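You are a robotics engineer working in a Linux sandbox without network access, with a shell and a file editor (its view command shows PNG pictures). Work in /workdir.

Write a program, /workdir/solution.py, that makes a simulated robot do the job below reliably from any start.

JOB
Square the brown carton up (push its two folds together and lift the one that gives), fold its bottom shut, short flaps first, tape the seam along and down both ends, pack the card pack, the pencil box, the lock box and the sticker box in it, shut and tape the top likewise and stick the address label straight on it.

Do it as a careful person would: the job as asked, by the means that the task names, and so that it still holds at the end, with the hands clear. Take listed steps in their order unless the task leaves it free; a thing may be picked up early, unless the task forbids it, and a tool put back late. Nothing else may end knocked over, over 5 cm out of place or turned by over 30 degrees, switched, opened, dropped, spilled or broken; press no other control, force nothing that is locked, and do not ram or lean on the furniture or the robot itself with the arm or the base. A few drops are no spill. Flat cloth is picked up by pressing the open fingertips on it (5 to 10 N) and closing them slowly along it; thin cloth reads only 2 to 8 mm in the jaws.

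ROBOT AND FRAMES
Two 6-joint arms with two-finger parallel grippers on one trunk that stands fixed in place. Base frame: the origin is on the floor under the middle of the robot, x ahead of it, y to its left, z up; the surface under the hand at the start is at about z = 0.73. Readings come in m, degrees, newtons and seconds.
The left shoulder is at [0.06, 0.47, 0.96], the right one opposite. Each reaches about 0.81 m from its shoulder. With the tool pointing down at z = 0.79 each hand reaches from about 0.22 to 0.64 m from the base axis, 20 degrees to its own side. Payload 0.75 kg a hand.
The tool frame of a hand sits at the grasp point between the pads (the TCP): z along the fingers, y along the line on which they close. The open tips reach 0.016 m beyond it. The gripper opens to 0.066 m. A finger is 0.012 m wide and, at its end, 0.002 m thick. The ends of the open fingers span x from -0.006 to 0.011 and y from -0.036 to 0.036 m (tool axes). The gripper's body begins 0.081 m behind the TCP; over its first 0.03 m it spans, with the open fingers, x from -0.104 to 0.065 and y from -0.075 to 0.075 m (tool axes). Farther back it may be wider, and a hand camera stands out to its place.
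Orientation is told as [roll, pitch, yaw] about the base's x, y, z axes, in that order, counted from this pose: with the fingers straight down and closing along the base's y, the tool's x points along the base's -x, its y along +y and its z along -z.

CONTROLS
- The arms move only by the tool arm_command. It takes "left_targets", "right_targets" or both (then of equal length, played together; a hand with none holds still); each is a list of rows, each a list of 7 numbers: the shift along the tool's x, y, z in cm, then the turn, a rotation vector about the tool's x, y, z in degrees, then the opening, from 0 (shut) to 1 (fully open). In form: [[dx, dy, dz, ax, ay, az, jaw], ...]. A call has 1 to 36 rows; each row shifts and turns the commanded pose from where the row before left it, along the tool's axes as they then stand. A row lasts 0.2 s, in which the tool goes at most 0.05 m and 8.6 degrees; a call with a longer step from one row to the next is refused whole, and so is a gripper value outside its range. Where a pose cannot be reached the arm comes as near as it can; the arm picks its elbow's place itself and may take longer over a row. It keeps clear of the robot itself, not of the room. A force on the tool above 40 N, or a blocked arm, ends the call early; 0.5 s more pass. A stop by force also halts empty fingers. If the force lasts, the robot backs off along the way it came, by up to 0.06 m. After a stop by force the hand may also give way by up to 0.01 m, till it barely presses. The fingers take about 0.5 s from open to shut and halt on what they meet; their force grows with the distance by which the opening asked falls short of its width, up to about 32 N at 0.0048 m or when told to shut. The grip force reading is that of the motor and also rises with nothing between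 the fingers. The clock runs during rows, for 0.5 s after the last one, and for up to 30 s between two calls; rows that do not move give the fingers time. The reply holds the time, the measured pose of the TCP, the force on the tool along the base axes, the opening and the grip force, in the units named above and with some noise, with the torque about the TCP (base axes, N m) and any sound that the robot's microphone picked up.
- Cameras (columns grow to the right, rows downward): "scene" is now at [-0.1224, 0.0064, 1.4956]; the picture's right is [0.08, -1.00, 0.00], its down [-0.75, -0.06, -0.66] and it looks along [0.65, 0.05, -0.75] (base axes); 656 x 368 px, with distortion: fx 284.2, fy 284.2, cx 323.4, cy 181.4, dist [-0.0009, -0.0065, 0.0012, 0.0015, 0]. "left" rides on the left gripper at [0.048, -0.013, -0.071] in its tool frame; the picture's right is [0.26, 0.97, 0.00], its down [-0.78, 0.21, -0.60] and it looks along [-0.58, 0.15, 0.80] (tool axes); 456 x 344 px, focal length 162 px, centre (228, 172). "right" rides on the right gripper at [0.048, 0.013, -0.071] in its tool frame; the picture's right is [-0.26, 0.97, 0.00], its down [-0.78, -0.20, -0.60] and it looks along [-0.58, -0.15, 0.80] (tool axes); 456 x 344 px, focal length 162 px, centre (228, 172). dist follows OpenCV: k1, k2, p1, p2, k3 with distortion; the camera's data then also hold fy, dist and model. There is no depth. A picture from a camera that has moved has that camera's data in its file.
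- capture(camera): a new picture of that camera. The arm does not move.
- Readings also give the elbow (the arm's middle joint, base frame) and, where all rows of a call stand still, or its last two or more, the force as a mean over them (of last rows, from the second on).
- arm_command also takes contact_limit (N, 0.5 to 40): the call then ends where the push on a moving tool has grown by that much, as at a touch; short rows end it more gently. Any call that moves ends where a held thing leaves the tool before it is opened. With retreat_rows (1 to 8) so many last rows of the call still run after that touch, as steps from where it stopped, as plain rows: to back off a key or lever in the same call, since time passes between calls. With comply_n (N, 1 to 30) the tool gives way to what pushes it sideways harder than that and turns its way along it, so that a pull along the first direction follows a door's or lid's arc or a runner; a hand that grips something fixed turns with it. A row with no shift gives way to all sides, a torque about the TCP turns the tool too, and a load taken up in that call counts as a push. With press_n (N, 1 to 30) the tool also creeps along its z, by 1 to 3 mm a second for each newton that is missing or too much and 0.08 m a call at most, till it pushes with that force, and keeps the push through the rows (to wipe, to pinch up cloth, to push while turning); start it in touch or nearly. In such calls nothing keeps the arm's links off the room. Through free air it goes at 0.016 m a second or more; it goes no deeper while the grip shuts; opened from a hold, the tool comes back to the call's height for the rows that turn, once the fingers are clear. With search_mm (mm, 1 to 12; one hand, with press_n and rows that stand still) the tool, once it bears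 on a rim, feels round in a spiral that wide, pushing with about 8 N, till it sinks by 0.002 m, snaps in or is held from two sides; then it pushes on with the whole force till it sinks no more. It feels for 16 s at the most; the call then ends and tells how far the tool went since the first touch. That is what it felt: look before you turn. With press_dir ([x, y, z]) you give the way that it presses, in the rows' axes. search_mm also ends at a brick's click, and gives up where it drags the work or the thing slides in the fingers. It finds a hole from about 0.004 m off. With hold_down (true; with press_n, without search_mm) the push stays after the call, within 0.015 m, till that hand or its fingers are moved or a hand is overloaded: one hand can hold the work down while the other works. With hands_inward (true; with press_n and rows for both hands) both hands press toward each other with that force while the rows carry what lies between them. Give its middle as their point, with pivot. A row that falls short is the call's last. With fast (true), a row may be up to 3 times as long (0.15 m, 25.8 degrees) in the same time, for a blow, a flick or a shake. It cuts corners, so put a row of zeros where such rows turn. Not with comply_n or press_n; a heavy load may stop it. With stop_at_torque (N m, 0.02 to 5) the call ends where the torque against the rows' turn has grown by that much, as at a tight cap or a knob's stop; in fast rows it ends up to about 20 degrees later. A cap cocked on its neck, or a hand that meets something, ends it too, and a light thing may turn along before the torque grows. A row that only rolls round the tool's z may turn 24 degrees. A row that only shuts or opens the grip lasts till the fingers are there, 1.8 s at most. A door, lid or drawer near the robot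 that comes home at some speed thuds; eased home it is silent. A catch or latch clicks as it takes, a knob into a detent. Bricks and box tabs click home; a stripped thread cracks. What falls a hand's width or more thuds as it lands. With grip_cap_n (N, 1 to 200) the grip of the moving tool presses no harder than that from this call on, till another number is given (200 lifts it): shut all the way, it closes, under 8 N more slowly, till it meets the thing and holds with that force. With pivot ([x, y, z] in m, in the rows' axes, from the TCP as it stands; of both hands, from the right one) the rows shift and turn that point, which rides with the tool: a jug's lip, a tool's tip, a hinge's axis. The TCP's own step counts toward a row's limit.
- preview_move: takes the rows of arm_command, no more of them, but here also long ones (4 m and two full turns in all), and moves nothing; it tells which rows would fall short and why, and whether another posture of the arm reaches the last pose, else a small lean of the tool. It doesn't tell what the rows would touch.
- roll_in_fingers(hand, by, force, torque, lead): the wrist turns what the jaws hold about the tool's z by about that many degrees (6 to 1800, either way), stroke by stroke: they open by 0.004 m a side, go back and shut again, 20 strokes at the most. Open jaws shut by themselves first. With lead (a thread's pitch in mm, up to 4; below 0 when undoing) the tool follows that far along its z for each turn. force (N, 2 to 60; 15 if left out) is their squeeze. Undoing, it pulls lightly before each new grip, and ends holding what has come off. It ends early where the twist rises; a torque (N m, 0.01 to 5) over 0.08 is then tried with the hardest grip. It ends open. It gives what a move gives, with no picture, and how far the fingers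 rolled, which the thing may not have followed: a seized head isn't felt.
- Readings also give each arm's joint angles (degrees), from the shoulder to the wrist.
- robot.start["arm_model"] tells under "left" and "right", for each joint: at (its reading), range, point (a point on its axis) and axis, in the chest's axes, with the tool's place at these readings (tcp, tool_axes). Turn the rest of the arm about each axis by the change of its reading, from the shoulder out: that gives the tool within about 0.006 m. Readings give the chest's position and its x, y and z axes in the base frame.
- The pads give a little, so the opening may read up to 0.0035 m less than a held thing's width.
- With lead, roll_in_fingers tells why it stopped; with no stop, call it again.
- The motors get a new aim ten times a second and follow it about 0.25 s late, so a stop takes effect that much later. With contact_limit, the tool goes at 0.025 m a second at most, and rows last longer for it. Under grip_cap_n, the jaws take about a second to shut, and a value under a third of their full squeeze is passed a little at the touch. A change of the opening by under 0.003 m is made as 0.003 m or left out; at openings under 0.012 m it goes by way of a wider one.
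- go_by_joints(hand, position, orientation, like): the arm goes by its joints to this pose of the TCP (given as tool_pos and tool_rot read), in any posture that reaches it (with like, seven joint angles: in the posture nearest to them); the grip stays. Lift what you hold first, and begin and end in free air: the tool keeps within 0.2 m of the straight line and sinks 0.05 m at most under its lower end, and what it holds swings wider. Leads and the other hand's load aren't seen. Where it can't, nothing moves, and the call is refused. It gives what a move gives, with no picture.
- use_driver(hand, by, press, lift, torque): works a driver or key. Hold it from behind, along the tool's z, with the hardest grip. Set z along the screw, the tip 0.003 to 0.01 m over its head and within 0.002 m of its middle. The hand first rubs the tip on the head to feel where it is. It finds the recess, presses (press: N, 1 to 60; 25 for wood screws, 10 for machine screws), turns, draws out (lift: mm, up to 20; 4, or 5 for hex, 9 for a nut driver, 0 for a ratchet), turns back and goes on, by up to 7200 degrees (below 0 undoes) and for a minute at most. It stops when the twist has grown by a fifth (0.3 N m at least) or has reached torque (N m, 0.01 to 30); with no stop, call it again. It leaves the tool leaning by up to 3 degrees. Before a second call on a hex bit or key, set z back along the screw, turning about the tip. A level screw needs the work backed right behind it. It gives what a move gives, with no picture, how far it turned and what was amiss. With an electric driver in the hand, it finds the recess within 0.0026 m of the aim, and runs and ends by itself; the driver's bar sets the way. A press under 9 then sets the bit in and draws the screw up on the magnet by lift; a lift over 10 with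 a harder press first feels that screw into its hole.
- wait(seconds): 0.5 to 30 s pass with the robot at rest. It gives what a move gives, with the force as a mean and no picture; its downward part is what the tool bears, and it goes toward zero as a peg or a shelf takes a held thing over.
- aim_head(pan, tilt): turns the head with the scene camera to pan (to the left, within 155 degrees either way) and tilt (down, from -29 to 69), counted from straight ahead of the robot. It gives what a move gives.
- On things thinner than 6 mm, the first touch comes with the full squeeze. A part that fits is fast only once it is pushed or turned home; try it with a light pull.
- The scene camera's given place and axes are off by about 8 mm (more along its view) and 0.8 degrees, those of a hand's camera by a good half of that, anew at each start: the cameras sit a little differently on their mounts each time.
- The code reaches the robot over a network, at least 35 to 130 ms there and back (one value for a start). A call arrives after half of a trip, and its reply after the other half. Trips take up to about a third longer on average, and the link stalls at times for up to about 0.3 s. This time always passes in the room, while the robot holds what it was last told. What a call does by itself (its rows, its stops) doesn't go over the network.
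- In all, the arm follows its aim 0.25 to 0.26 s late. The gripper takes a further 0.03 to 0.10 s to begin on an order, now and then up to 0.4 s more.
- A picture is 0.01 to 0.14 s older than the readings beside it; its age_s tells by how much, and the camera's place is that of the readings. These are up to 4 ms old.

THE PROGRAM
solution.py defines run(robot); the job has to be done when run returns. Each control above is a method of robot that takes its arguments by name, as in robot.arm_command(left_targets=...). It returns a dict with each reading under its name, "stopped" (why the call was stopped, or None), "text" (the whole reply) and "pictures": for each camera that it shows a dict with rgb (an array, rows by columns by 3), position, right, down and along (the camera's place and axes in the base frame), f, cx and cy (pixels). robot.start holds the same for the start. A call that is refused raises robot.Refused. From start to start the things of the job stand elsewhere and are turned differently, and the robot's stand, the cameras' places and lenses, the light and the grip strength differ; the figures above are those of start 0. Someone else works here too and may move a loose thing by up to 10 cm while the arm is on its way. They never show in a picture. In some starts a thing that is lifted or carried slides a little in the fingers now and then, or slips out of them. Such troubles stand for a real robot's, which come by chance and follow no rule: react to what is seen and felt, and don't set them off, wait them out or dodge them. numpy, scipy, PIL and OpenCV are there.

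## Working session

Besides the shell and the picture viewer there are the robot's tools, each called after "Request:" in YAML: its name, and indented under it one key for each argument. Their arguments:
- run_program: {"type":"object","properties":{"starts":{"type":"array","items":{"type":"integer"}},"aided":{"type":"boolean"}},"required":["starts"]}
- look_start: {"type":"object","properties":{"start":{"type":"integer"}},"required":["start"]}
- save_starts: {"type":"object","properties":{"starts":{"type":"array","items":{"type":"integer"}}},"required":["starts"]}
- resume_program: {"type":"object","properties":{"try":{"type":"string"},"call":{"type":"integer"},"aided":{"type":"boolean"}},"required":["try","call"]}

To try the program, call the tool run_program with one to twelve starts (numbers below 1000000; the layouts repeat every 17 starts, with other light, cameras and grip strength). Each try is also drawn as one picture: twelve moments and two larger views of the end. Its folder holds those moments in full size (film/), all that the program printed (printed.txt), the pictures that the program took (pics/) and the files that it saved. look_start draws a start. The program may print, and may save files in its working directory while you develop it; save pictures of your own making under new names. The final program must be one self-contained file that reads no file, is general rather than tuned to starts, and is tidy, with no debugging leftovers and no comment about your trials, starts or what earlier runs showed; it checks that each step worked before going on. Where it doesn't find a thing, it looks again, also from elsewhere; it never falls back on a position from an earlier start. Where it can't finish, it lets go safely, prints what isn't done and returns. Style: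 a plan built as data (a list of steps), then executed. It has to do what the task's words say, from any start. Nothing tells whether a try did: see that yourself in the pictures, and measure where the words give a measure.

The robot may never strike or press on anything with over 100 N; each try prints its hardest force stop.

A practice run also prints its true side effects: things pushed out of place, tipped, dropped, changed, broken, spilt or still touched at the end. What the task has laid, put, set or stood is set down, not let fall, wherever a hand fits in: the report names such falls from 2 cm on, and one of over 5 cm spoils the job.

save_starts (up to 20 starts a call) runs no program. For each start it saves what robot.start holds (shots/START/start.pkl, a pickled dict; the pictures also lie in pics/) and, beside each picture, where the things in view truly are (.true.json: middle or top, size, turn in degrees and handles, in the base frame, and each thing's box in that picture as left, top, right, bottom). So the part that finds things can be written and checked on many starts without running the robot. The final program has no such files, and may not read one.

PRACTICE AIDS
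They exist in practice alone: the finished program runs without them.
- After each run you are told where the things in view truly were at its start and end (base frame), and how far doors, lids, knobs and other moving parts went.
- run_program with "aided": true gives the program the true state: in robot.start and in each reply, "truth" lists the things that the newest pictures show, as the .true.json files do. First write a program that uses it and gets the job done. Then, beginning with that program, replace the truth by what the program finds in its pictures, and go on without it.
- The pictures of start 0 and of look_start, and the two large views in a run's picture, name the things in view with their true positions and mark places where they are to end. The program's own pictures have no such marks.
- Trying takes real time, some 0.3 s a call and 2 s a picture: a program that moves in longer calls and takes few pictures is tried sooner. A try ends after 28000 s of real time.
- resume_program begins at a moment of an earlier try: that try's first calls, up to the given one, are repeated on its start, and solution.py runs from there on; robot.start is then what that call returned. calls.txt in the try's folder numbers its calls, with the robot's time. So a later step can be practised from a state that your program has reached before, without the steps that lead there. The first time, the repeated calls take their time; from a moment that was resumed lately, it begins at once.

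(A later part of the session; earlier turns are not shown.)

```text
start 25: the program ran to its end; ended at 56 s after 32 calls; force stops 0; side effects: none; picture: runs/072_start25/film.png
truly, at the start (base frame, m): brown carton middle [0.487, -0.125, 0.732], turned -90.0 degrees; card pack middle [0.426, 0.295, 0.742], turned -21.0 degrees; brown carton inside top [0.447, -0.125, 0.808], turned -90.0 degrees; pencil box middle [0.541, 0.098, 0.739], turned 105.0 degrees; lock box middle [0.379, 0.031, 0.746], turned -77.0 degrees; sticker box middle [0.402, 0.201, 0.744], turned -108.0 degrees; address label middle [0.63, 0.11, 0.806], turned -90.0 degrees; brown carton back bottom flap middle [0.403, -0.275, 0.741], turned to 0.0 degrees (shut 90.0, open 0.0); brown carton front bottom flap middle [0.403, -0.125, 0.732], turned to 0.0 degrees (shut 90.0, open 0.0); brown carton left bottom flap middle [0.407, -0.095, 0.738], turned to 0.0 degrees (shut 90.0, open 0.0); brown carton back wall middle [0.487, -0.275, 0.741], turned to 178.0 degrees (shut 90.0, open 0.0); brown carton left wall middle [0.487, -0.095, 0.738], turned to 2.0 degrees (shut 90.0, open 0.0); brown carton back top flap middle [0.571, -0.275, 0.741], turned to 0.0 degrees (shut 90.0, open 0.0); brown carton front top flap middle [0.571, -0.125, 0.732], turned to 0.0 degrees (shut 90.0, open 0.0); brown carton left top flap middle [0.567, -0.095, 0.738], turned to 0.0 degrees (shut 90.0, open 0.0); label feeder middle [0.683, 0.11, 0.767], turned -90.0 degrees
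truly, at the end (base frame, m): card pack middle [0.426, 0.295, 0.742], turned -21.0 degrees; brown carton inside top [0.447, -0.125, 0.808], turned -90.0 degrees; pencil box middle [0.541, 0.098, 0.739], turned 105.0 degrees; lock box middle [0.379, 0.031, 0.746], turned -77.0 degrees; sticker box middle [0.402, 0.201, 0.744], turned -108.0 degrees; address label middle [0.63, 0.11, 0.806], turned -90.0 degrees; brown carton right bottom flap middle [0.407, -0.305, 0.734], turned to -0.0 degrees (shut 90.0, open 0.0); red tape gun middle [0.506, -0.526, 0.759], turned 10.0 degrees; brown carton back bottom flap middle [0.403, -0.275, 0.741], turned to 0.0 degrees (shut 90.0, open 0.0); brown carton back wall middle [0.487, -0.275, 0.741], turned to 178.0 degrees (shut 90.0, open 0.0); brown carton back top flap middle [0.571, -0.275, 0.741], turned to 0.0 degrees (shut 90.0, open 0.0); brown carton front bottom flap middle [0.403, -0.125, 0.732], turned to 0.0 degrees (shut 90.0, open 0.0); brown carton left bottom flap middle [0.407, -0.095, 0.738], turned to 0.0 degrees (shut 90.0, open 0.0); brown carton left wall middle [0.487, -0.095, 0.738], turned to 2.0 degrees (shut 90.0, open 0.0); brown carton front top flap middle [0.571, -0.125, 0.732], turned to 0.0 degrees (shut 90.0, open 0.0)
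truly, parts that move: brown carton back bottom flap turns from 90 (shut) to 0 (open) degrees: 0 at the start, 0 to 0 on the way, 0 at the end; brown carton front bottom flap turns from 90 (shut) to 0 (open) degrees: 0 at the start, 0 to 0 on the way, 0 at the end; brown carton left bottom flap turns from 90 (shut) to 0 (open) degrees: 0 at the start, 0 to 0 on the way, 0 at the end; brown carton back wall turns from 90 (shut) to 0 (open) degrees: 178 at the start, 178 to 178 on the way, 178 at the end; brown carton left wall turns from 90 (shut) to 0 (open) degrees: 2 at the start, 2 to 2 on the way, 2 at the end; brown carton back top flap turns from 90 (shut) to 0 (open) degrees: 0 at the start, 0 to 0 on the way, 0 at the end; brown carton front top flap turns from 90 (shut) to 0 (open) degrees: 0 at the start, 0 to 0 on the way, 0 at the end; brown carton left top flap turns from 90 (shut) to 0 (open) degrees: 0 at the start, 0 to 0 on the way, 0 at the end
#4 4s body:travel l 347,362,989 e -0,2,-4 F 5,-1,1 g 66.0 | r 347,-364,990 e -0,-3,-3 F 4,1,1 g 66.0 | 
#6 9s body:travel l 457,150,893 e -3,4,-12 F -7,3,-0 g 66.0 | r 466,-138,898 e -1,-4,-11 F -9,-5,-0 g 66.0 | 
#9 13s body:travel l 289,108,993 e 1,3,-8 F 3,-5,1 g 66.0 | r 421,-231,879 e -2,-2,-10 F 6,1,-2 g 66.0 | 
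#13 23s body:travel l 290,148,898 e -1,3,-5 F 3,-3,-3 g 66.0 | r 302,-204,882 e -2,-3,-5 F 4,2,-4 g 66.0 | 
#17 33s body:travel l 421,69,949 e 0,2,-9 F -7,7,-2 g 66.0 | r 288,-155,979 e 1,-2,-6 F -2,-3,-2 g 66.0 | 
#20 38s body:travel l 456,205,890 e -2,2,-12 F 6,-1,-3 g 66.0 | r 322,-128,956 e -1,-3,-9 F -2,-4,0 g 66.0 | 
#23 43s body:travel l 287,74,968 e -1,1,-8 F 3,-6,0 g 66.0 | r 462,-273,892 e -2,-2,-8 F -6,-1,1 g 66.0 | 
#26 48s body:travel l 343,362,990 e -3,2,-4 F 5,-1,1 g 66.0 | r 346,-363,990 e -1,-2,-4 F 4,1,1 g 66.0 | 
#28 48s body:settle l 346,361,994 e -1,0,0 F -0,-2,-3 g 66.0 | r 346,-360,994 e -1,0,0 F -0,-0,-3 g 66.0 | 
#29 49s body:settle r 347,-359,993 e -0,1,-0 F -2,-1,0 g 66.0 | 
#30 55s body:travel r 358,-450,945 e -2,1,-5 F -4,0,-1 g 66.0 | 
   SHORT right hand o row 1 (row 1: joint 6 at its end (1 is at the shoulder); short by 0.012 m and 2.0 degrees)
Traceback (most recent call last):
  File "solution.py", line 729, in run
    try: body(LOG)
         ~~~~^^^^^
  File "solution.py", line 744, in body
    H.travel({'right':T([.36,-.45,.95],DOWN@Rz(180))}); H.view('right'); H.settle('right',within=.001)
                                                                         ~~~~~~~~^^^^^^^^^^^^^^^^^^^^^
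  File "solution.py", line 606, in settle
    self.play({hand: [self.aim[hand]] for hand in off})
    ~~~~~~~~~^^^^^^^^^^^^^^^^^^^^^^^^^^^^^^^^^^^^^^^^^^
  File "solution.py", line 706, in play
    n = len(s.heard); ok = _play(s, paths, jaws, **o); fr = sys._getframe(1)
                           ~~~~~^^^^^^^^^^^^^^^^^^^^^
  File "solution.py", line 572, in play
    raise Trouble(f"the {short[0]} arm fell short of its aim")
<run_path>.Trouble: the right arm fell short of its aim
real 55
.
.
.
.
.
.
.
.
.
.
.
.

start 26: the program ran to its end; ended at 58 s after 32 calls; force stops 0; side effects: none; picture: runs/072_start26/film.png
truly, at the start (base frame, m): brown carton middle [0.41, -0.137, 0.732], turned -111.0 degrees; card pack middle [0.446, 0.098, 0.742], turned 72.0 degrees; brown carton inside top [0.373, -0.123, 0.808], turned -111.0 degrees; pencil box middle [0.336, 0.124, 0.739], turned 105.0 degrees; lock box middle [0.49, 0.228, 0.746], turned 178.0 degrees; sticker box middle [0.289, 0.297, 0.744], turned -57.0 degrees; address label middle [0.526, 0.091, 0.806], turned -101.0 degrees; brown carton left wall middle [0.421, -0.109, 0.738], turned to 2.0 degrees (shut 90.0, open 0.0); brown carton back wall middle [0.357, -0.277, 0.741], turned to 178.0 degrees (shut 90.0, open 0.0); brown carton left bottom flap middle [0.346, -0.081, 0.738], turned to 0.0 degrees (shut 90.0, open 0.0); brown carton front bottom flap middle [0.332, -0.107, 0.732], turned to 0.0 degrees (shut 90.0, open 0.0); label feeder middle [0.578, 0.081, 0.767], turned -101.0 degrees; brown carton back bottom flap middle [0.279, -0.247, 0.741], turned to 0.0 degrees (shut 90.0, open 0.0); brown carton left top flap middle [0.496, -0.137, 0.738], turned to 0.0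 degrees (shut 90.0, open 0.0); brown carton front top flap middle [0.489, -0.167, 0.732], turned to 0.0 degrees (shut 90.0, open 0.0); brown carton back top flap middle [0.436, -0.307, 0.741], turned to 0.0 degrees (shut 90.0, open 0.0)
truly, at the end (base frame, m): card pack middle [0.446, 0.098, 0.742], turned 72.0 degrees; brown carton inside top [0.373, -0.123, 0.808], turned -111.0 degrees; pencil box middle [0.336, 0.124, 0.739], turned 105.0 degrees; lock box middle [0.49, 0.228, 0.746], turned 178.0 degrees; sticker box middle [0.289, 0.297, 0.744], turned -57.0 degrees; address label middle [0.526, 0.091, 0.806], turned -101.0 degrees; red tape gun middle [0.406, -0.575, 0.759], turned 22.0 degrees; brown carton right top flap middle [0.421, -0.334, 0.734], turned to -0.0 degrees (shut 90.0, open 0.0); brown carton back top flap middle [0.436, -0.307, 0.741], turned to 0.0 degrees (shut 90.0, open 0.0); brown carton back wall middle [0.357, -0.277, 0.741], turned to 178.0 degrees (shut 90.0, open 0.0); brown carton back bottom flap middle [0.279, -0.247, 0.741], turned to 0.0 degrees (shut 90.0, open 0.0); brown carton front top flap middle [0.489, -0.167, 0.732], turned to 0.0 degrees (shut 90.0, open 0.0); brown carton left top flap middle [0.496, -0.137, 0.738], turned to 0.0 degrees (shut 90.0, open 0.0); brown carton left wall middle [0.421, -0.109, 0.738], turned to 2.0 degrees (shut 90.0, open 0.0); brown carton front bottom flap middle [0.332, -0.107, 0.732], turned to 0.0 degrees (shut 90.0, open 0.0); carton leaflet middle [0.726, -0.28, 0.863], turned -91.0 degrees
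truly, parts that move: brown carton left wall turns from 90 (shut) to 0 (open) degrees: 2 at the start, 2 to 2 on the way, 2 at the end; brown carton back wall turns from 90 (shut) to 0 (open) degrees: 178 at the start, 178 to 178 on the way, 178 at the end; brown carton left bottom flap turns from 90 (shut) to 0 (open) degrees: 0 at the start, 0 to 0 on the way, 0 at the end; brown carton front bottom flap turns from 90 (shut) to 0 (open) degrees: 0 at the start, 0 to 0 on the way, 0 at the end; brown carton back bottom flap turns from 90 (shut) to 0 (open) degrees: 0 at the start, 0 to 0 on the way, 0 at the end; brown carton left top flap turns from 90 (shut) to 0 (open) degrees: 0 at the start, 0 to 0 on the way, 0 at the end; brown carton front top flap turns from 90 (shut) to 0 (open) degrees: 0 at the start, 0 to 0 on the way, 0 at the end; brown carton back top flap turns from 90 (shut) to 0 (open) degrees: 0 at the start, 0 to 0 on the way, 0 at the end
#4 5s body:travel l 347,360,990 e 0,-1,-4 F 5,-2,1 g 65.9 | r 347,-361,989 e -0,-0,-4 F 4,1,2 g 65.9 | 
#6 10s body:travel l 458,149,894 e -2,3,-10 F -7,3,-0 g 65.9 | r 466,-137,900 e -1,-3,-9 F -10,-6,0 g 65.9 | 
#9 13s body:travel l 286,106,995 e -2,1,-6 F 4,-6,0 g 65.9 | r 422,-232,880 e -1,-3,-9 F 7,2,-3 g 65.9 | 
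#13 24s body:travel l 291,149,899 e -0,4,-4 F 3,-3,-3 g 65.9 | r 302,-202,882 e -2,-1,-5 F 4,2,-2 g 65.9 | 
#17 34s body:travel l 422,70,948 e 1,3,-10 F -9,7,-3 g 65.9 | r 285,-156,977 e -2,-4,-8 F -2,-4,-2 g 65.9 | 
#20 39s body:travel l 456,207,890 e -2,4,-12 F 6,-2,-3 g 65.9 | r 322,-126,957 e -0,-1,-7 F -4,-5,-1 g 65.9 | 
#23 45s body:travel l 289,76,968 e 1,3,-7 F 3,-3,-1 g 65.9 | r 461,-275,892 e -3,-4,-8 F -6,0,1 g 65.9 | 
#26 50s body:travel l 345,363,990 e -2,3,-4 F 5,-2,1 g 65.9 | r 346,-362,988 e -1,-2,-5 F 4,1,2 g 65.9 | 
#28 50s body:settle l 347,361,993 e -0,0,-0 F -0,1,-4 g 65.9 | r 344,-361,993 e -3,-0,-0 F -0,-1,-4 g 65.9 | 
#29 51s body:settle r 347,-360,993 e 0,1,-1 F -4,-2,-1 g 65.9 | 
#30 57s body:travel r 358,-450,945 e -2,0,-5 F -4,-0,-1 g 65.9 | 
   SHORT right hand o row 1 (row 1: joint 6 at its end (1 is at the shoulder); short by 0.012 m and 2.0 degrees)
Traceback (most recent call last):
  File "solution.py", line 729, in run
    try: body(LOG)
         ~~~~^^^^^
  File "solution.py", line 744, in body
    H.travel({'right':T([.36,-.45,.95],DOWN@Rz(180))}); H.view('right'); H.settle('right',within=.001)
                                                                         ~~~~~~~~^^^^^^^^^^^^^^^^^^^^^
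  File "solution.py", line 606, in settle
    self.play({hand: [self.aim[hand]] for hand in off})
    ~~~~~~~~~^^^^^^^^^^^^^^^^^^^^^^^^^^^^^^^^^^^^^^^^^^
  File "solution.py", line 706, in play
    n = len(s.heard); ok = _play(s, paths, jaws, **o); fr = sys._getframe(1)
                           ~~~~~^^^^^^^^^^^^^^^^^^^^^
  File "solution.py", line 572, in play
    raise Trouble(f"the {short[0]} arm fell short of its aim")
<run_path>.Trouble: the right arm fell short of its aim
real 59
.
.
.
.
.
.
.
.
.
.
.
.

start 27: the program ran to its end; ended at 58 s after 32 calls; force stops 0; side effects: none; picture: runs/072_start27/film.png
truly, at the start (base frame, m): brown carton middle [0.315, -0.118, 0.732], turned -70.0 degrees; card pack middle [0.396, 0.122, 0.742], turned 142.0 degrees; brown carton inside top [0.278, -0.132, 0.808], turned -70.0 degrees; pencil box middle [0.384, 0.336, 0.739], turned -3.0 degrees; lock box middle [0.345, 0.268, 0.746], turned 172.0 degrees; sticker box middle [0.587, 0.022, 0.744], turned 108.0 degrees; address label middle [0.533, 0.145, 0.806], turned -81.0 degrees; brown carton back wall middle [0.366, -0.259, 0.741], turned to 178.0 degrees (shut 90.0, open 0.0); brown carton back top flap middle [0.445, -0.23, 0.741], turned to 0.0 degrees (shut 90.0, open 0.0); brown carton front top flap middle [0.393, -0.09, 0.732], turned to 0.0 degrees (shut 90.0, open 0.0); brown carton left wall middle [0.304, -0.09, 0.738], turned to 2.0 degrees (shut 90.0, open 0.0); brown carton left top flap middle [0.379, -0.063, 0.738], turned to 0.0 degrees (shut 90.0, open 0.0); brown carton back bottom flap middle [0.288, -0.288, 0.741], turned to 0.0 degrees (shut 90.0, open 0.0); brown carton front bottom flap middle [0.236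, -0.147, 0.732], turned to 0.0 degrees (shut 90.0, open 0.0); brown carton left bottom flap middle [0.229, -0.118, 0.738], turned to 0.0 degrees (shut 90.0, open 0.0); label feeder middle [0.585, 0.154, 0.767], turned -81.0 degrees
truly, at the end (base frame, m): brown carton middle [0.315, -0.118, 0.732], turned -70.0 degrees; card pack middle [0.396, 0.122, 0.742], turned 142.0 degrees; brown carton inside top [0.278, -0.132, 0.808], turned -70.0 degrees; pencil box middle [0.384, 0.336, 0.739], turned -3.0 degrees; lock box middle [0.345, 0.268, 0.746], turned 172.0 degrees; sticker box middle [0.587, 0.022, 0.744], turned 108.0 degrees; address label middle [0.533, 0.145, 0.806], turned -81.0 degrees; red tape gun middle [0.425, -0.508, 0.759], turned 1.0 degrees; brown carton right bottom flap middle [0.302, -0.315, 0.734], turned to -0.0 degrees (shut 90.0, open 0.0); brown carton right wall middle [0.377, -0.288, 0.734], turned to 2.0 degrees (shut 90.0, open 0.0); brown carton back bottom flap middle [0.288, -0.288, 0.741], turned to 0.0 degrees (shut 90.0, open 0.0); brown carton back wall middle [0.366, -0.259, 0.741], turned to 178.0 degrees (shut 90.0, open 0.0); brown carton right top flap middle [0.452, -0.26, 0.734], turned to -0.0 degrees (shut 90.0, open 0.0); brown carton back top flap middle [0.445, -0.23, 0.741], turned to 0.0 degrees (shut 90.0, open 0.0); brown carton front bottom flap middle [0.236, -0.147, 0.732], turned to 0.0 degrees (shut 90.0, open 0.0); label feeder middle [0.585, 0.154, 0.767], turned -81.0 degrees
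truly, parts that move: brown carton back wall turns from 90 (shut) to 0 (open) degrees: 178 at the start, 178 to 178 on the way, 178 at the end; brown carton back top flap turns from 90 (shut) to 0 (open) degrees: 0 at the start, 0 to 0 on the way, 0 at the end; brown carton front top flap turns from 90 (shut) to 0 (open) degrees: 0 at the start, 0 to 0 on the way, 0 at the end; brown carton left wall turns from 90 (shut) to 0 (open) degrees: 2 at the start, 2 to 2 on the way, 2 at the end; brown carton left top flap turns from 90 (shut) to 0 (open) degrees: 0 at the start, 0 to 0 on the way, 0 at the end; brown carton back bottom flap turns from 90 (shut) to 0 (open) degrees: 0 at the start, 0 to 0 on the way, 0 at the end; brown carton front bottom flap turns from 90 (shut) to 0 (open) degrees: 0 at the start, 0 to 0 on the way, 0 at the end; brown carton left bottom flap turns from 90 (shut) to 0 (open) degrees: 0 at the start, 0 to 0 on the way, 0 at the end
#4 5s body:travel l 347,361,989 e 0,0,-5 F 5,-1,2 g 66.0 | r 345,-361,990 e -1,-0,-3 F 4,2,0 g 66.0 | 
#6 10s body:travel l 457,150,894 e -4,4,-11 F -7,3,1 g 66.0 | r 465,-137,899 e -2,-2,-9 F -9,-6,-1 g 66.0 | 
#9 14s body:travel l 288,107,995 e -1,2,-5 F 3,-5,1 g 66.0 | r 420,-232,880 e -3,-3,-9 F 7,2,-2 g 66.0 | 
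#13 24s body:travel l 290,148,900 e -1,2,-3 F 3,-3,-2 g 66.0 | r 302,-204,883 e -2,-3,-4 F 3,2,-3 g 66.0 | 
#17 34s body:travel l 420,70,947 e -1,3,-11 F -9,8,-2 g 66.0 | r 286,-154,977 e -0,-2,-8 F -2,-5,-2 g 66.0 | 
#20 39s body:travel l 456,206,889 e -3,3,-12 F 5,-3,-3 g 66.0 | r 321,-128,957 e -1,-3,-7 F -4,-6,-1 g 66.0 | 
#23 45s body:travel l 285,74,969 e -4,0,-7 F 3,-6,0 g 66.0 | r 460,-273,892 e -3,-2,-8 F -3,-0,2 g 66.0 | 
#26 50s body:travel l 345,362,989 e -2,2,-4 F 5,-2,-0 g 66.0 | r 345,-363,989 e -2,-2,-5 F 5,0,1 g 66.0 | 
#28 50s body:settle l 346,362,993 e -1,2,-1 F -0,1,-4 g 66.0 | r 345,-360,993 e -2,1,-0 F -2,0,-3 g 66.0 | 
#29 51s body:settle l 348,362,994 e 1,1,1 F 1,0,-3 g 66.0 | r 347,-361,994 e 0,-0,0 F -0,0,-2 g 66.0 | 
#30 57s body:travel r 359,-449,945 e -1,1,-5 F -2,-0,1 g 66.0 | 
   SHORT right hand o row 1 (row 1: joint 6 at its end (1 is at the shoulder); short by 0.012 m and 2.0 degrees)
Traceback (most recent call last):
  File "solution.py", line 729, in run
    try: body(LOG)
         ~~~~^^^^^
  File "solution.py", line 744, in body
    H.travel({'right':T([.36,-.45,.95],DOWN@Rz(180))}); H.view('right'); H.settle('right',within=.001)
                                                                         ~~~~~~~~^^^^^^^^^^^^^^^^^^^^^
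  File "solution.py", line 606, in settle
    self.play({hand: [self.aim[hand]] for hand in off})
    ~~~~~~~~~^^^^^^^^^^^^^^^^^^^^^^^^^^^^^^^^^^^^^^^^^^
  File "solution.py", line 706, in play
    n = len(s.heard); ok = _play(s, paths, jaws, **o); fr = sys._getframe(1)
                           ~~~~~^^^^^^^^^^^^^^^^^^^^^
  File "solution.py", line 572, in play
    raise Trouble(f"the {short[0]} arm fell short of its aim")
<run_path>.Trouble: the right arm fell short of its aim
real 58
.
.
.
.
.
.
.
.
.
.
.
.

start 28: the program ran to its end; ended at 57 s after 32 calls; force stops 0; side effects: none; picture: runs/072_start28/film.png
truly, at the start (base frame, m): brown carton middle [0.326, -0.064, 0.732], turned -88.0 degrees; card pack middle [0.43, 0.313, 0.742], turned 121.0 degrees; brown carton inside top [0.286, -0.066, 0.808], turned -88.0 degrees; pencil box middle [0.443, 0.17, 0.739], turned 156.0 degrees; lock box middle [0.32, 0.303, 0.746], turned -75.0 degrees; sticker box middle [0.286, 0.12, 0.744], turned -159.0 degrees; address label middle [0.551, 0.196, 0.806], turned -93.0 degrees; brown carton left wall middle [0.325, -0.034, 0.738], turned to 2.0 degrees (shut 90.0, open 0.0); brown carton left top flap middle [0.404, -0.031, 0.738], turned to 0.0 degrees (shut 90.0, open 0.0); brown carton front top flap middle [0.41, -0.061, 0.732], turned to 0.0 degrees (shut 90.0, open 0.0); brown carton left bottom flap middle [0.245, -0.037, 0.738], turned to 0.0 degrees (shut 90.0, open 0.0); brown carton front bottom flap middle [0.242, -0.068, 0.732], turned to 0.0 degrees (shut 90.0, open 0.0); brown carton back wall middle [0.331, -0.214, 0.741], turned to 178.0 degrees (shut 90.0, open 0.0); brown carton back top flap middle [0.415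, -0.211, 0.741], turned to 0.0 degrees (shut 90.0, open 0.0); brown carton back bottom flap middle [0.248, -0.217, 0.741], turned to 0.0 degrees (shut 90.0, open 0.0); label feeder middle [0.604, 0.193, 0.767], turned -93.0 degrees
truly, at the end (base frame, m): card pack middle [0.43, 0.313, 0.742], turned 121.0 degrees; brown carton inside top [0.286, -0.066, 0.808], turned -88.0 degrees; pencil box middle [0.443, 0.17, 0.739], turned 156.0 degrees; lock box middle [0.32, 0.303, 0.746], turned -75.0 degrees; sticker box middle [0.286, 0.12, 0.744], turned -159.0 degrees; address label middle [0.551, 0.196, 0.806], turned -93.0 degrees; red tape gun middle [0.44, -0.377, 0.759], turned 9.0 degrees; brown carton right wall middle [0.333, -0.245, 0.734], turned to 2.0 degrees (shut 90.0, open 0.0); brown carton right top flap middle [0.412, -0.241, 0.734], turned to -0.0 degrees (shut 90.0, open 0.0); brown carton back wall middle [0.331, -0.214, 0.741], turned to 178.0 degrees (shut 90.0, open 0.0); brown carton back top flap middle [0.415, -0.211, 0.741], turned to 0.0 degrees (shut 90.0, open 0.0); brown carton back bottom flap middle [0.248, -0.217, 0.741], turned to 0.0 degrees (shut 90.0, open 0.0); label feeder middle [0.604, 0.193, 0.767], turned -93.0 degrees; brown carton front top flap middle [0.41, -0.061, 0.732], turned to 0.0 degrees (shut 90.0, open 0.0)
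truly, parts that move: brown carton left wall turns from 90 (shut) to 0 (open) degrees: 2 at the start, 2 to 2 on the way, 2 at the end; brown carton left top flap turns from 90 (shut) to 0 (open) degrees: 0 at the start, 0 to 0 on the way, 0 at the end; brown carton front top flap turns from 90 (shut) to 0 (open) degrees: 0 at the start, 0 to 0 on the way, 0 at the end; brown carton left bottom flap turns from 90 (shut) to 0 (open) degrees: 0 at the start, 0 to 0 on the way, 0 at the end; brown carton front bottom flap turns from 90 (shut) to 0 (open) degrees: 0 at the start, 0 to 0 on the way, 0 at the end; brown carton back wall turns from 90 (shut) to 0 (open) degrees: 178 at the start, 178 to 178 on the way, 178 at the end; brown carton back top flap turns from 90 (shut) to 0 (open) degrees: 0 at the start, 0 to 0 on the way, 0 at the end; brown carton back bottom flap turns from 90 (shut) to 0 (open) degrees: 0 at the start, 0 to 0 on the way, 0 at the end
#4 5s body:travel l 344,362,990 e -3,2,-4 F 4,-2,2 g 66.0 | r 346,-361,991 e -1,0,-3 F 5,1,1 g 66.0 | 
#6 10s body:travel l 457,150,894 e -4,3,-11 F -6,3,1 g 66.0 | r 466,-137,899 e -1,-3,-9 F -9,-6,-1 g 66.0 | 
#9 13s body:travel l 289,107,994 e 0,2,-7 F 2,-5,1 g 66.0 | r 421,-232,880 e -2,-3,-9 F 6,2,-2 g 66.0 | 
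#13 24s body:travel l 289,148,898 e -2,3,-5 F 4,-3,-4 g 66.0 | r 301,-205,881 e -2,-4,-6 F 4,2,-2 g 66.0 | 
#17 34s body:travel l 421,69,946 e 0,2,-12 F -10,8,-1 g 66.0 | r 285,-154,978 e -2,-1,-7 F -1,-4,-2 g 66.0 | 
#20 39s body:travel l 456,205,890 e -3,2,-11 F 6,-1,-3 g 66.0 | r 321,-128,956 e -2,-3,-8 F -3,-3,0 g 66.0 | 
#23 44s body:travel l 288,76,970 e -1,3,-5 F 2,-4,-0 g 66.0 | r 461,-274,892 e -3,-2,-8 F -6,-1,0 g 66.0 | 
#26 48s body:travel l 346,362,990 e -1,2,-4 F 4,-1,1 g 66.0 | r 345,-363,989 e -2,-2,-5 F 4,1,2 g 66.0 | 
#28 49s body:settle l 346,360,993 e -1,-0,-0 F 0,-1,-3 g 66.0 | r 347,-361,994 e 0,-0,0 F 0,-0,-2 g 66.0 | 
#29 50s body:settle l 346,360,994 e -1,-0,0 F 1,-0,-2 g 66.0 | 
#30 56s body:travel r 358,-450,946 e -2,0,-4 F -5,-0,-1 g 66.0 | 
   SHORT right hand o row 1 (row 1: joint 6 at its end (1 is at the shoulder); short by 0.011 m and 3.0 degrees)
Traceback (most recent call last):
  File "solution.py", line 729, in run
    try: body(LOG)
         ~~~~^^^^^
  File "solution.py", line 744, in body
    H.travel({'right':T([.36,-.45,.95],DOWN@Rz(180))}); H.view('right'); H.settle('right',within=.001)
                                                                         ~~~~~~~~^^^^^^^^^^^^^^^^^^^^^
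  File "solution.py", line 606, in settle
    self.play({hand: [self.aim[hand]] for hand in off})
    ~~~~~~~~~^^^^^^^^^^^^^^^^^^^^^^^^^^^^^^^^^^^^^^^^^^
  File "solution.py", line 706, in play
    n = len(s.heard); ok = _play(s, paths, jaws, **o); fr = sys._getframe(1)
                           ~~~~~^^^^^^^^^^^^^^^^^^^^^
  File "solution.py", line 572, in play
    raise Trouble(f"the {short[0]} arm fell short of its aim")
<run_path>.Trouble: the right arm fell short of its aim
real 57
.
.
.
.
.
.
.
.
.
.
.
.
```

```bash
cd /workdir && ls && ls dev src && wc -l src/*.py && cat mk.sh && cat src/10_geometry.py
```

```text
__pycache__
dev
last.sh
mk.sh
pics
rs.sh
runs
shots
show.py
solution.py
src
start0
tools_m.py
v
dev:
an_cam.py
an_fric.py
an_kp.py
an_kp2.py
an_tab.py
base.py
dbg.py
dump.py
e1.py
e10.py
e11.py
e12.py
e13.py
e14.py
e15.py
e16.py
e17.py
e18.py
e19.py
e2.py
e20.py
e21.py
e22.py
e23.py
e24.py
e25.py
e26.py
e27.py
e28.py
e29.py
e3.py
e30.py
e31.py
e32.py
e33.py
e34.py
e35.py
e36.py
e37.py
e38.py
e39.py
e39b.py
e4.py
e40.py
e41.py
e42.py
e5.py
e6.py
e7.py
e8.py
e9.py
fake.py
g.py
kin.py
layouts.py
lib0.py
lib1.py
mot.py
vis.py
vis0.py
wrap.py

src:
10_geometry.py
20_arm.py
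30_vision.py
50_hands.py
  137 src/10_geometry.py
   85 src/20_arm.py
  218 src/30_vision.py
  241 src/50_hands.py
  681 total
#!/bin/bash
cd /workdir; cat src/*.py dev/wrap.py "$@" > solution.py; python3 -m py_compile solution.py
"""Erects a flat carton, tapes its bottom, packs four boxes in it, tapes its top and labels it.

Lengths are in metres and angles in degrees. A place or pose is a 4 x 4 matrix in the base frame.
"""
import itertools
from collections import namedtuple

import cv2
import numpy as np
from scipy.ndimage import gaussian_filter1d, maximum_filter1d
from scipy.spatial.distance import cdist
from scipy.spatial.transform import Rotation

TABLE = 0.73
X, Y, Z = np.eye(3)
DOWN = np.diag([-1.0, 1.0, -1.0])


class Trouble(Exception):
    """A step did not work; the text says what was seen or felt."""


# ---------------------------------------------------------------- geometry

def Rx(angle):
    c, s = np.cos(np.radians(angle)), np.sin(np.radians(angle))
    return np.array([[1, 0, 0], [0, c, -s], [0, s, c]])


def Ry(angle):
    c, s = np.cos(np.radians(angle)), np.sin(np.radians(angle))
    return np.array([[c, 0, s], [0, 1, 0], [-s, 0, c]])


def Rz(angle):
    c, s = np.cos(np.radians(angle)), np.sin(np.radians(angle))
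    return np.array([[c, -s, 0], [s, c, 0], [0, 0, 1]])


def T(point=(0, 0, 0), turn=np.eye(3)):
    place = np.eye(4)
    place[:3, :3], place[:3, 3] = turn, point
    return place


def inv(place):
    return T(-place[:3, :3].T @ place[:3, 3], place[:3, :3].T)


def app(place, points):
    return np.asarray(points, float) @ place[:3, :3].T + place[:3, 3]


def unit(vector):
    return np.asarray(vector, float) / np.linalg.norm(vector)


def wrap(angle, period=360.0):
    return (np.asarray(angle) + period / 2) % period - period / 2


def rotv(turn):
    return Rotation.from_matrix(turn).as_rotvec(degrees=True)


def rotm(vector):
    return Rotation.from_rotvec(vector, degrees=True).as_matrix()


def pointing(along, closing):
    """The tool's axes when its fingers point along one way and close along the other."""
    z = unit(along)
    x = unit(np.cross(closing, z))
    return np.array([x, np.cross(z, x), z]).T


def tip(point, turn, on_tool=(0, 0, 0.016)):
    """The pose that puts the fingertips, or another point of the tool, at this point."""
    return T(np.asarray(point, float) - turn @ on_tool, turn)


def shifted(place, by):
    return T(place[:3, 3] + by, place[:3, :3])


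def raised(place, by):
    return shifted(place, by * Z)


def backed(pose, by):
    return pose @ T(-by * Z)


def nudged(place, values):
    return T(place[:3, 3] + values[:3], rotm(values[3:6]) @ place[:3, :3])


def mix(a, b, share):
    turn = rotm(rotv(a[:3, :3].T @ b[:3, :3]) * share)
    return T(a[:3, 3] + (b[:3, 3] - a[:3, 3]) * share, a[:3, :3] @ turn)


def apart(a, b):
    """Distance and angle between two places."""
    cosine = ((a[:3, :3] * b[:3, :3]).sum() - 1) / 2
    return np.array([np.linalg.norm(a[:3, 3] - b[:3, 3]), np.degrees(np.arccos(np.clip(cosine, -1, 1)))])


def on_table(spot):
    return T([spot[0], spot[1], TABLE], Rz(spot[2]))


def spot_of(place):
    return np.array([place[0, 3], place[1, 3], np.degrees(np.arctan2(place[1, 0], place[0, 0]))])


def shares(count):
    return np.arange(1, count + 1) / count


def sweep(start, end, step):
    """Values from one step after start up to end."""
    return start + (end - start) * shares(max(1, int(np.ceil(abs(end - start) / step))))


def box_distance(points, place, size):
    """Distance of points from a box that stands on the origin of its place; below 0 inside."""
    beyond = np.abs(app(inv(place), points) - [0, 0, size[2] / 2]) - np.divide(size, 2)
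    return np.linalg.norm(beyond.clip(0), axis=-1) + beyond.max(-1).clip(max=0)


def box_points(place, size, spacing=0.03):
    """Points on the sides and top of such a box."""
    grid = np.array(list(itertools.product(*(np.linspace(-1, 1, 2 + int(s / spacing)) for s in size))))
    return app(place, (grid[np.abs(grid).max(1) == 1] + Z) * np.divide(size, 2))
```

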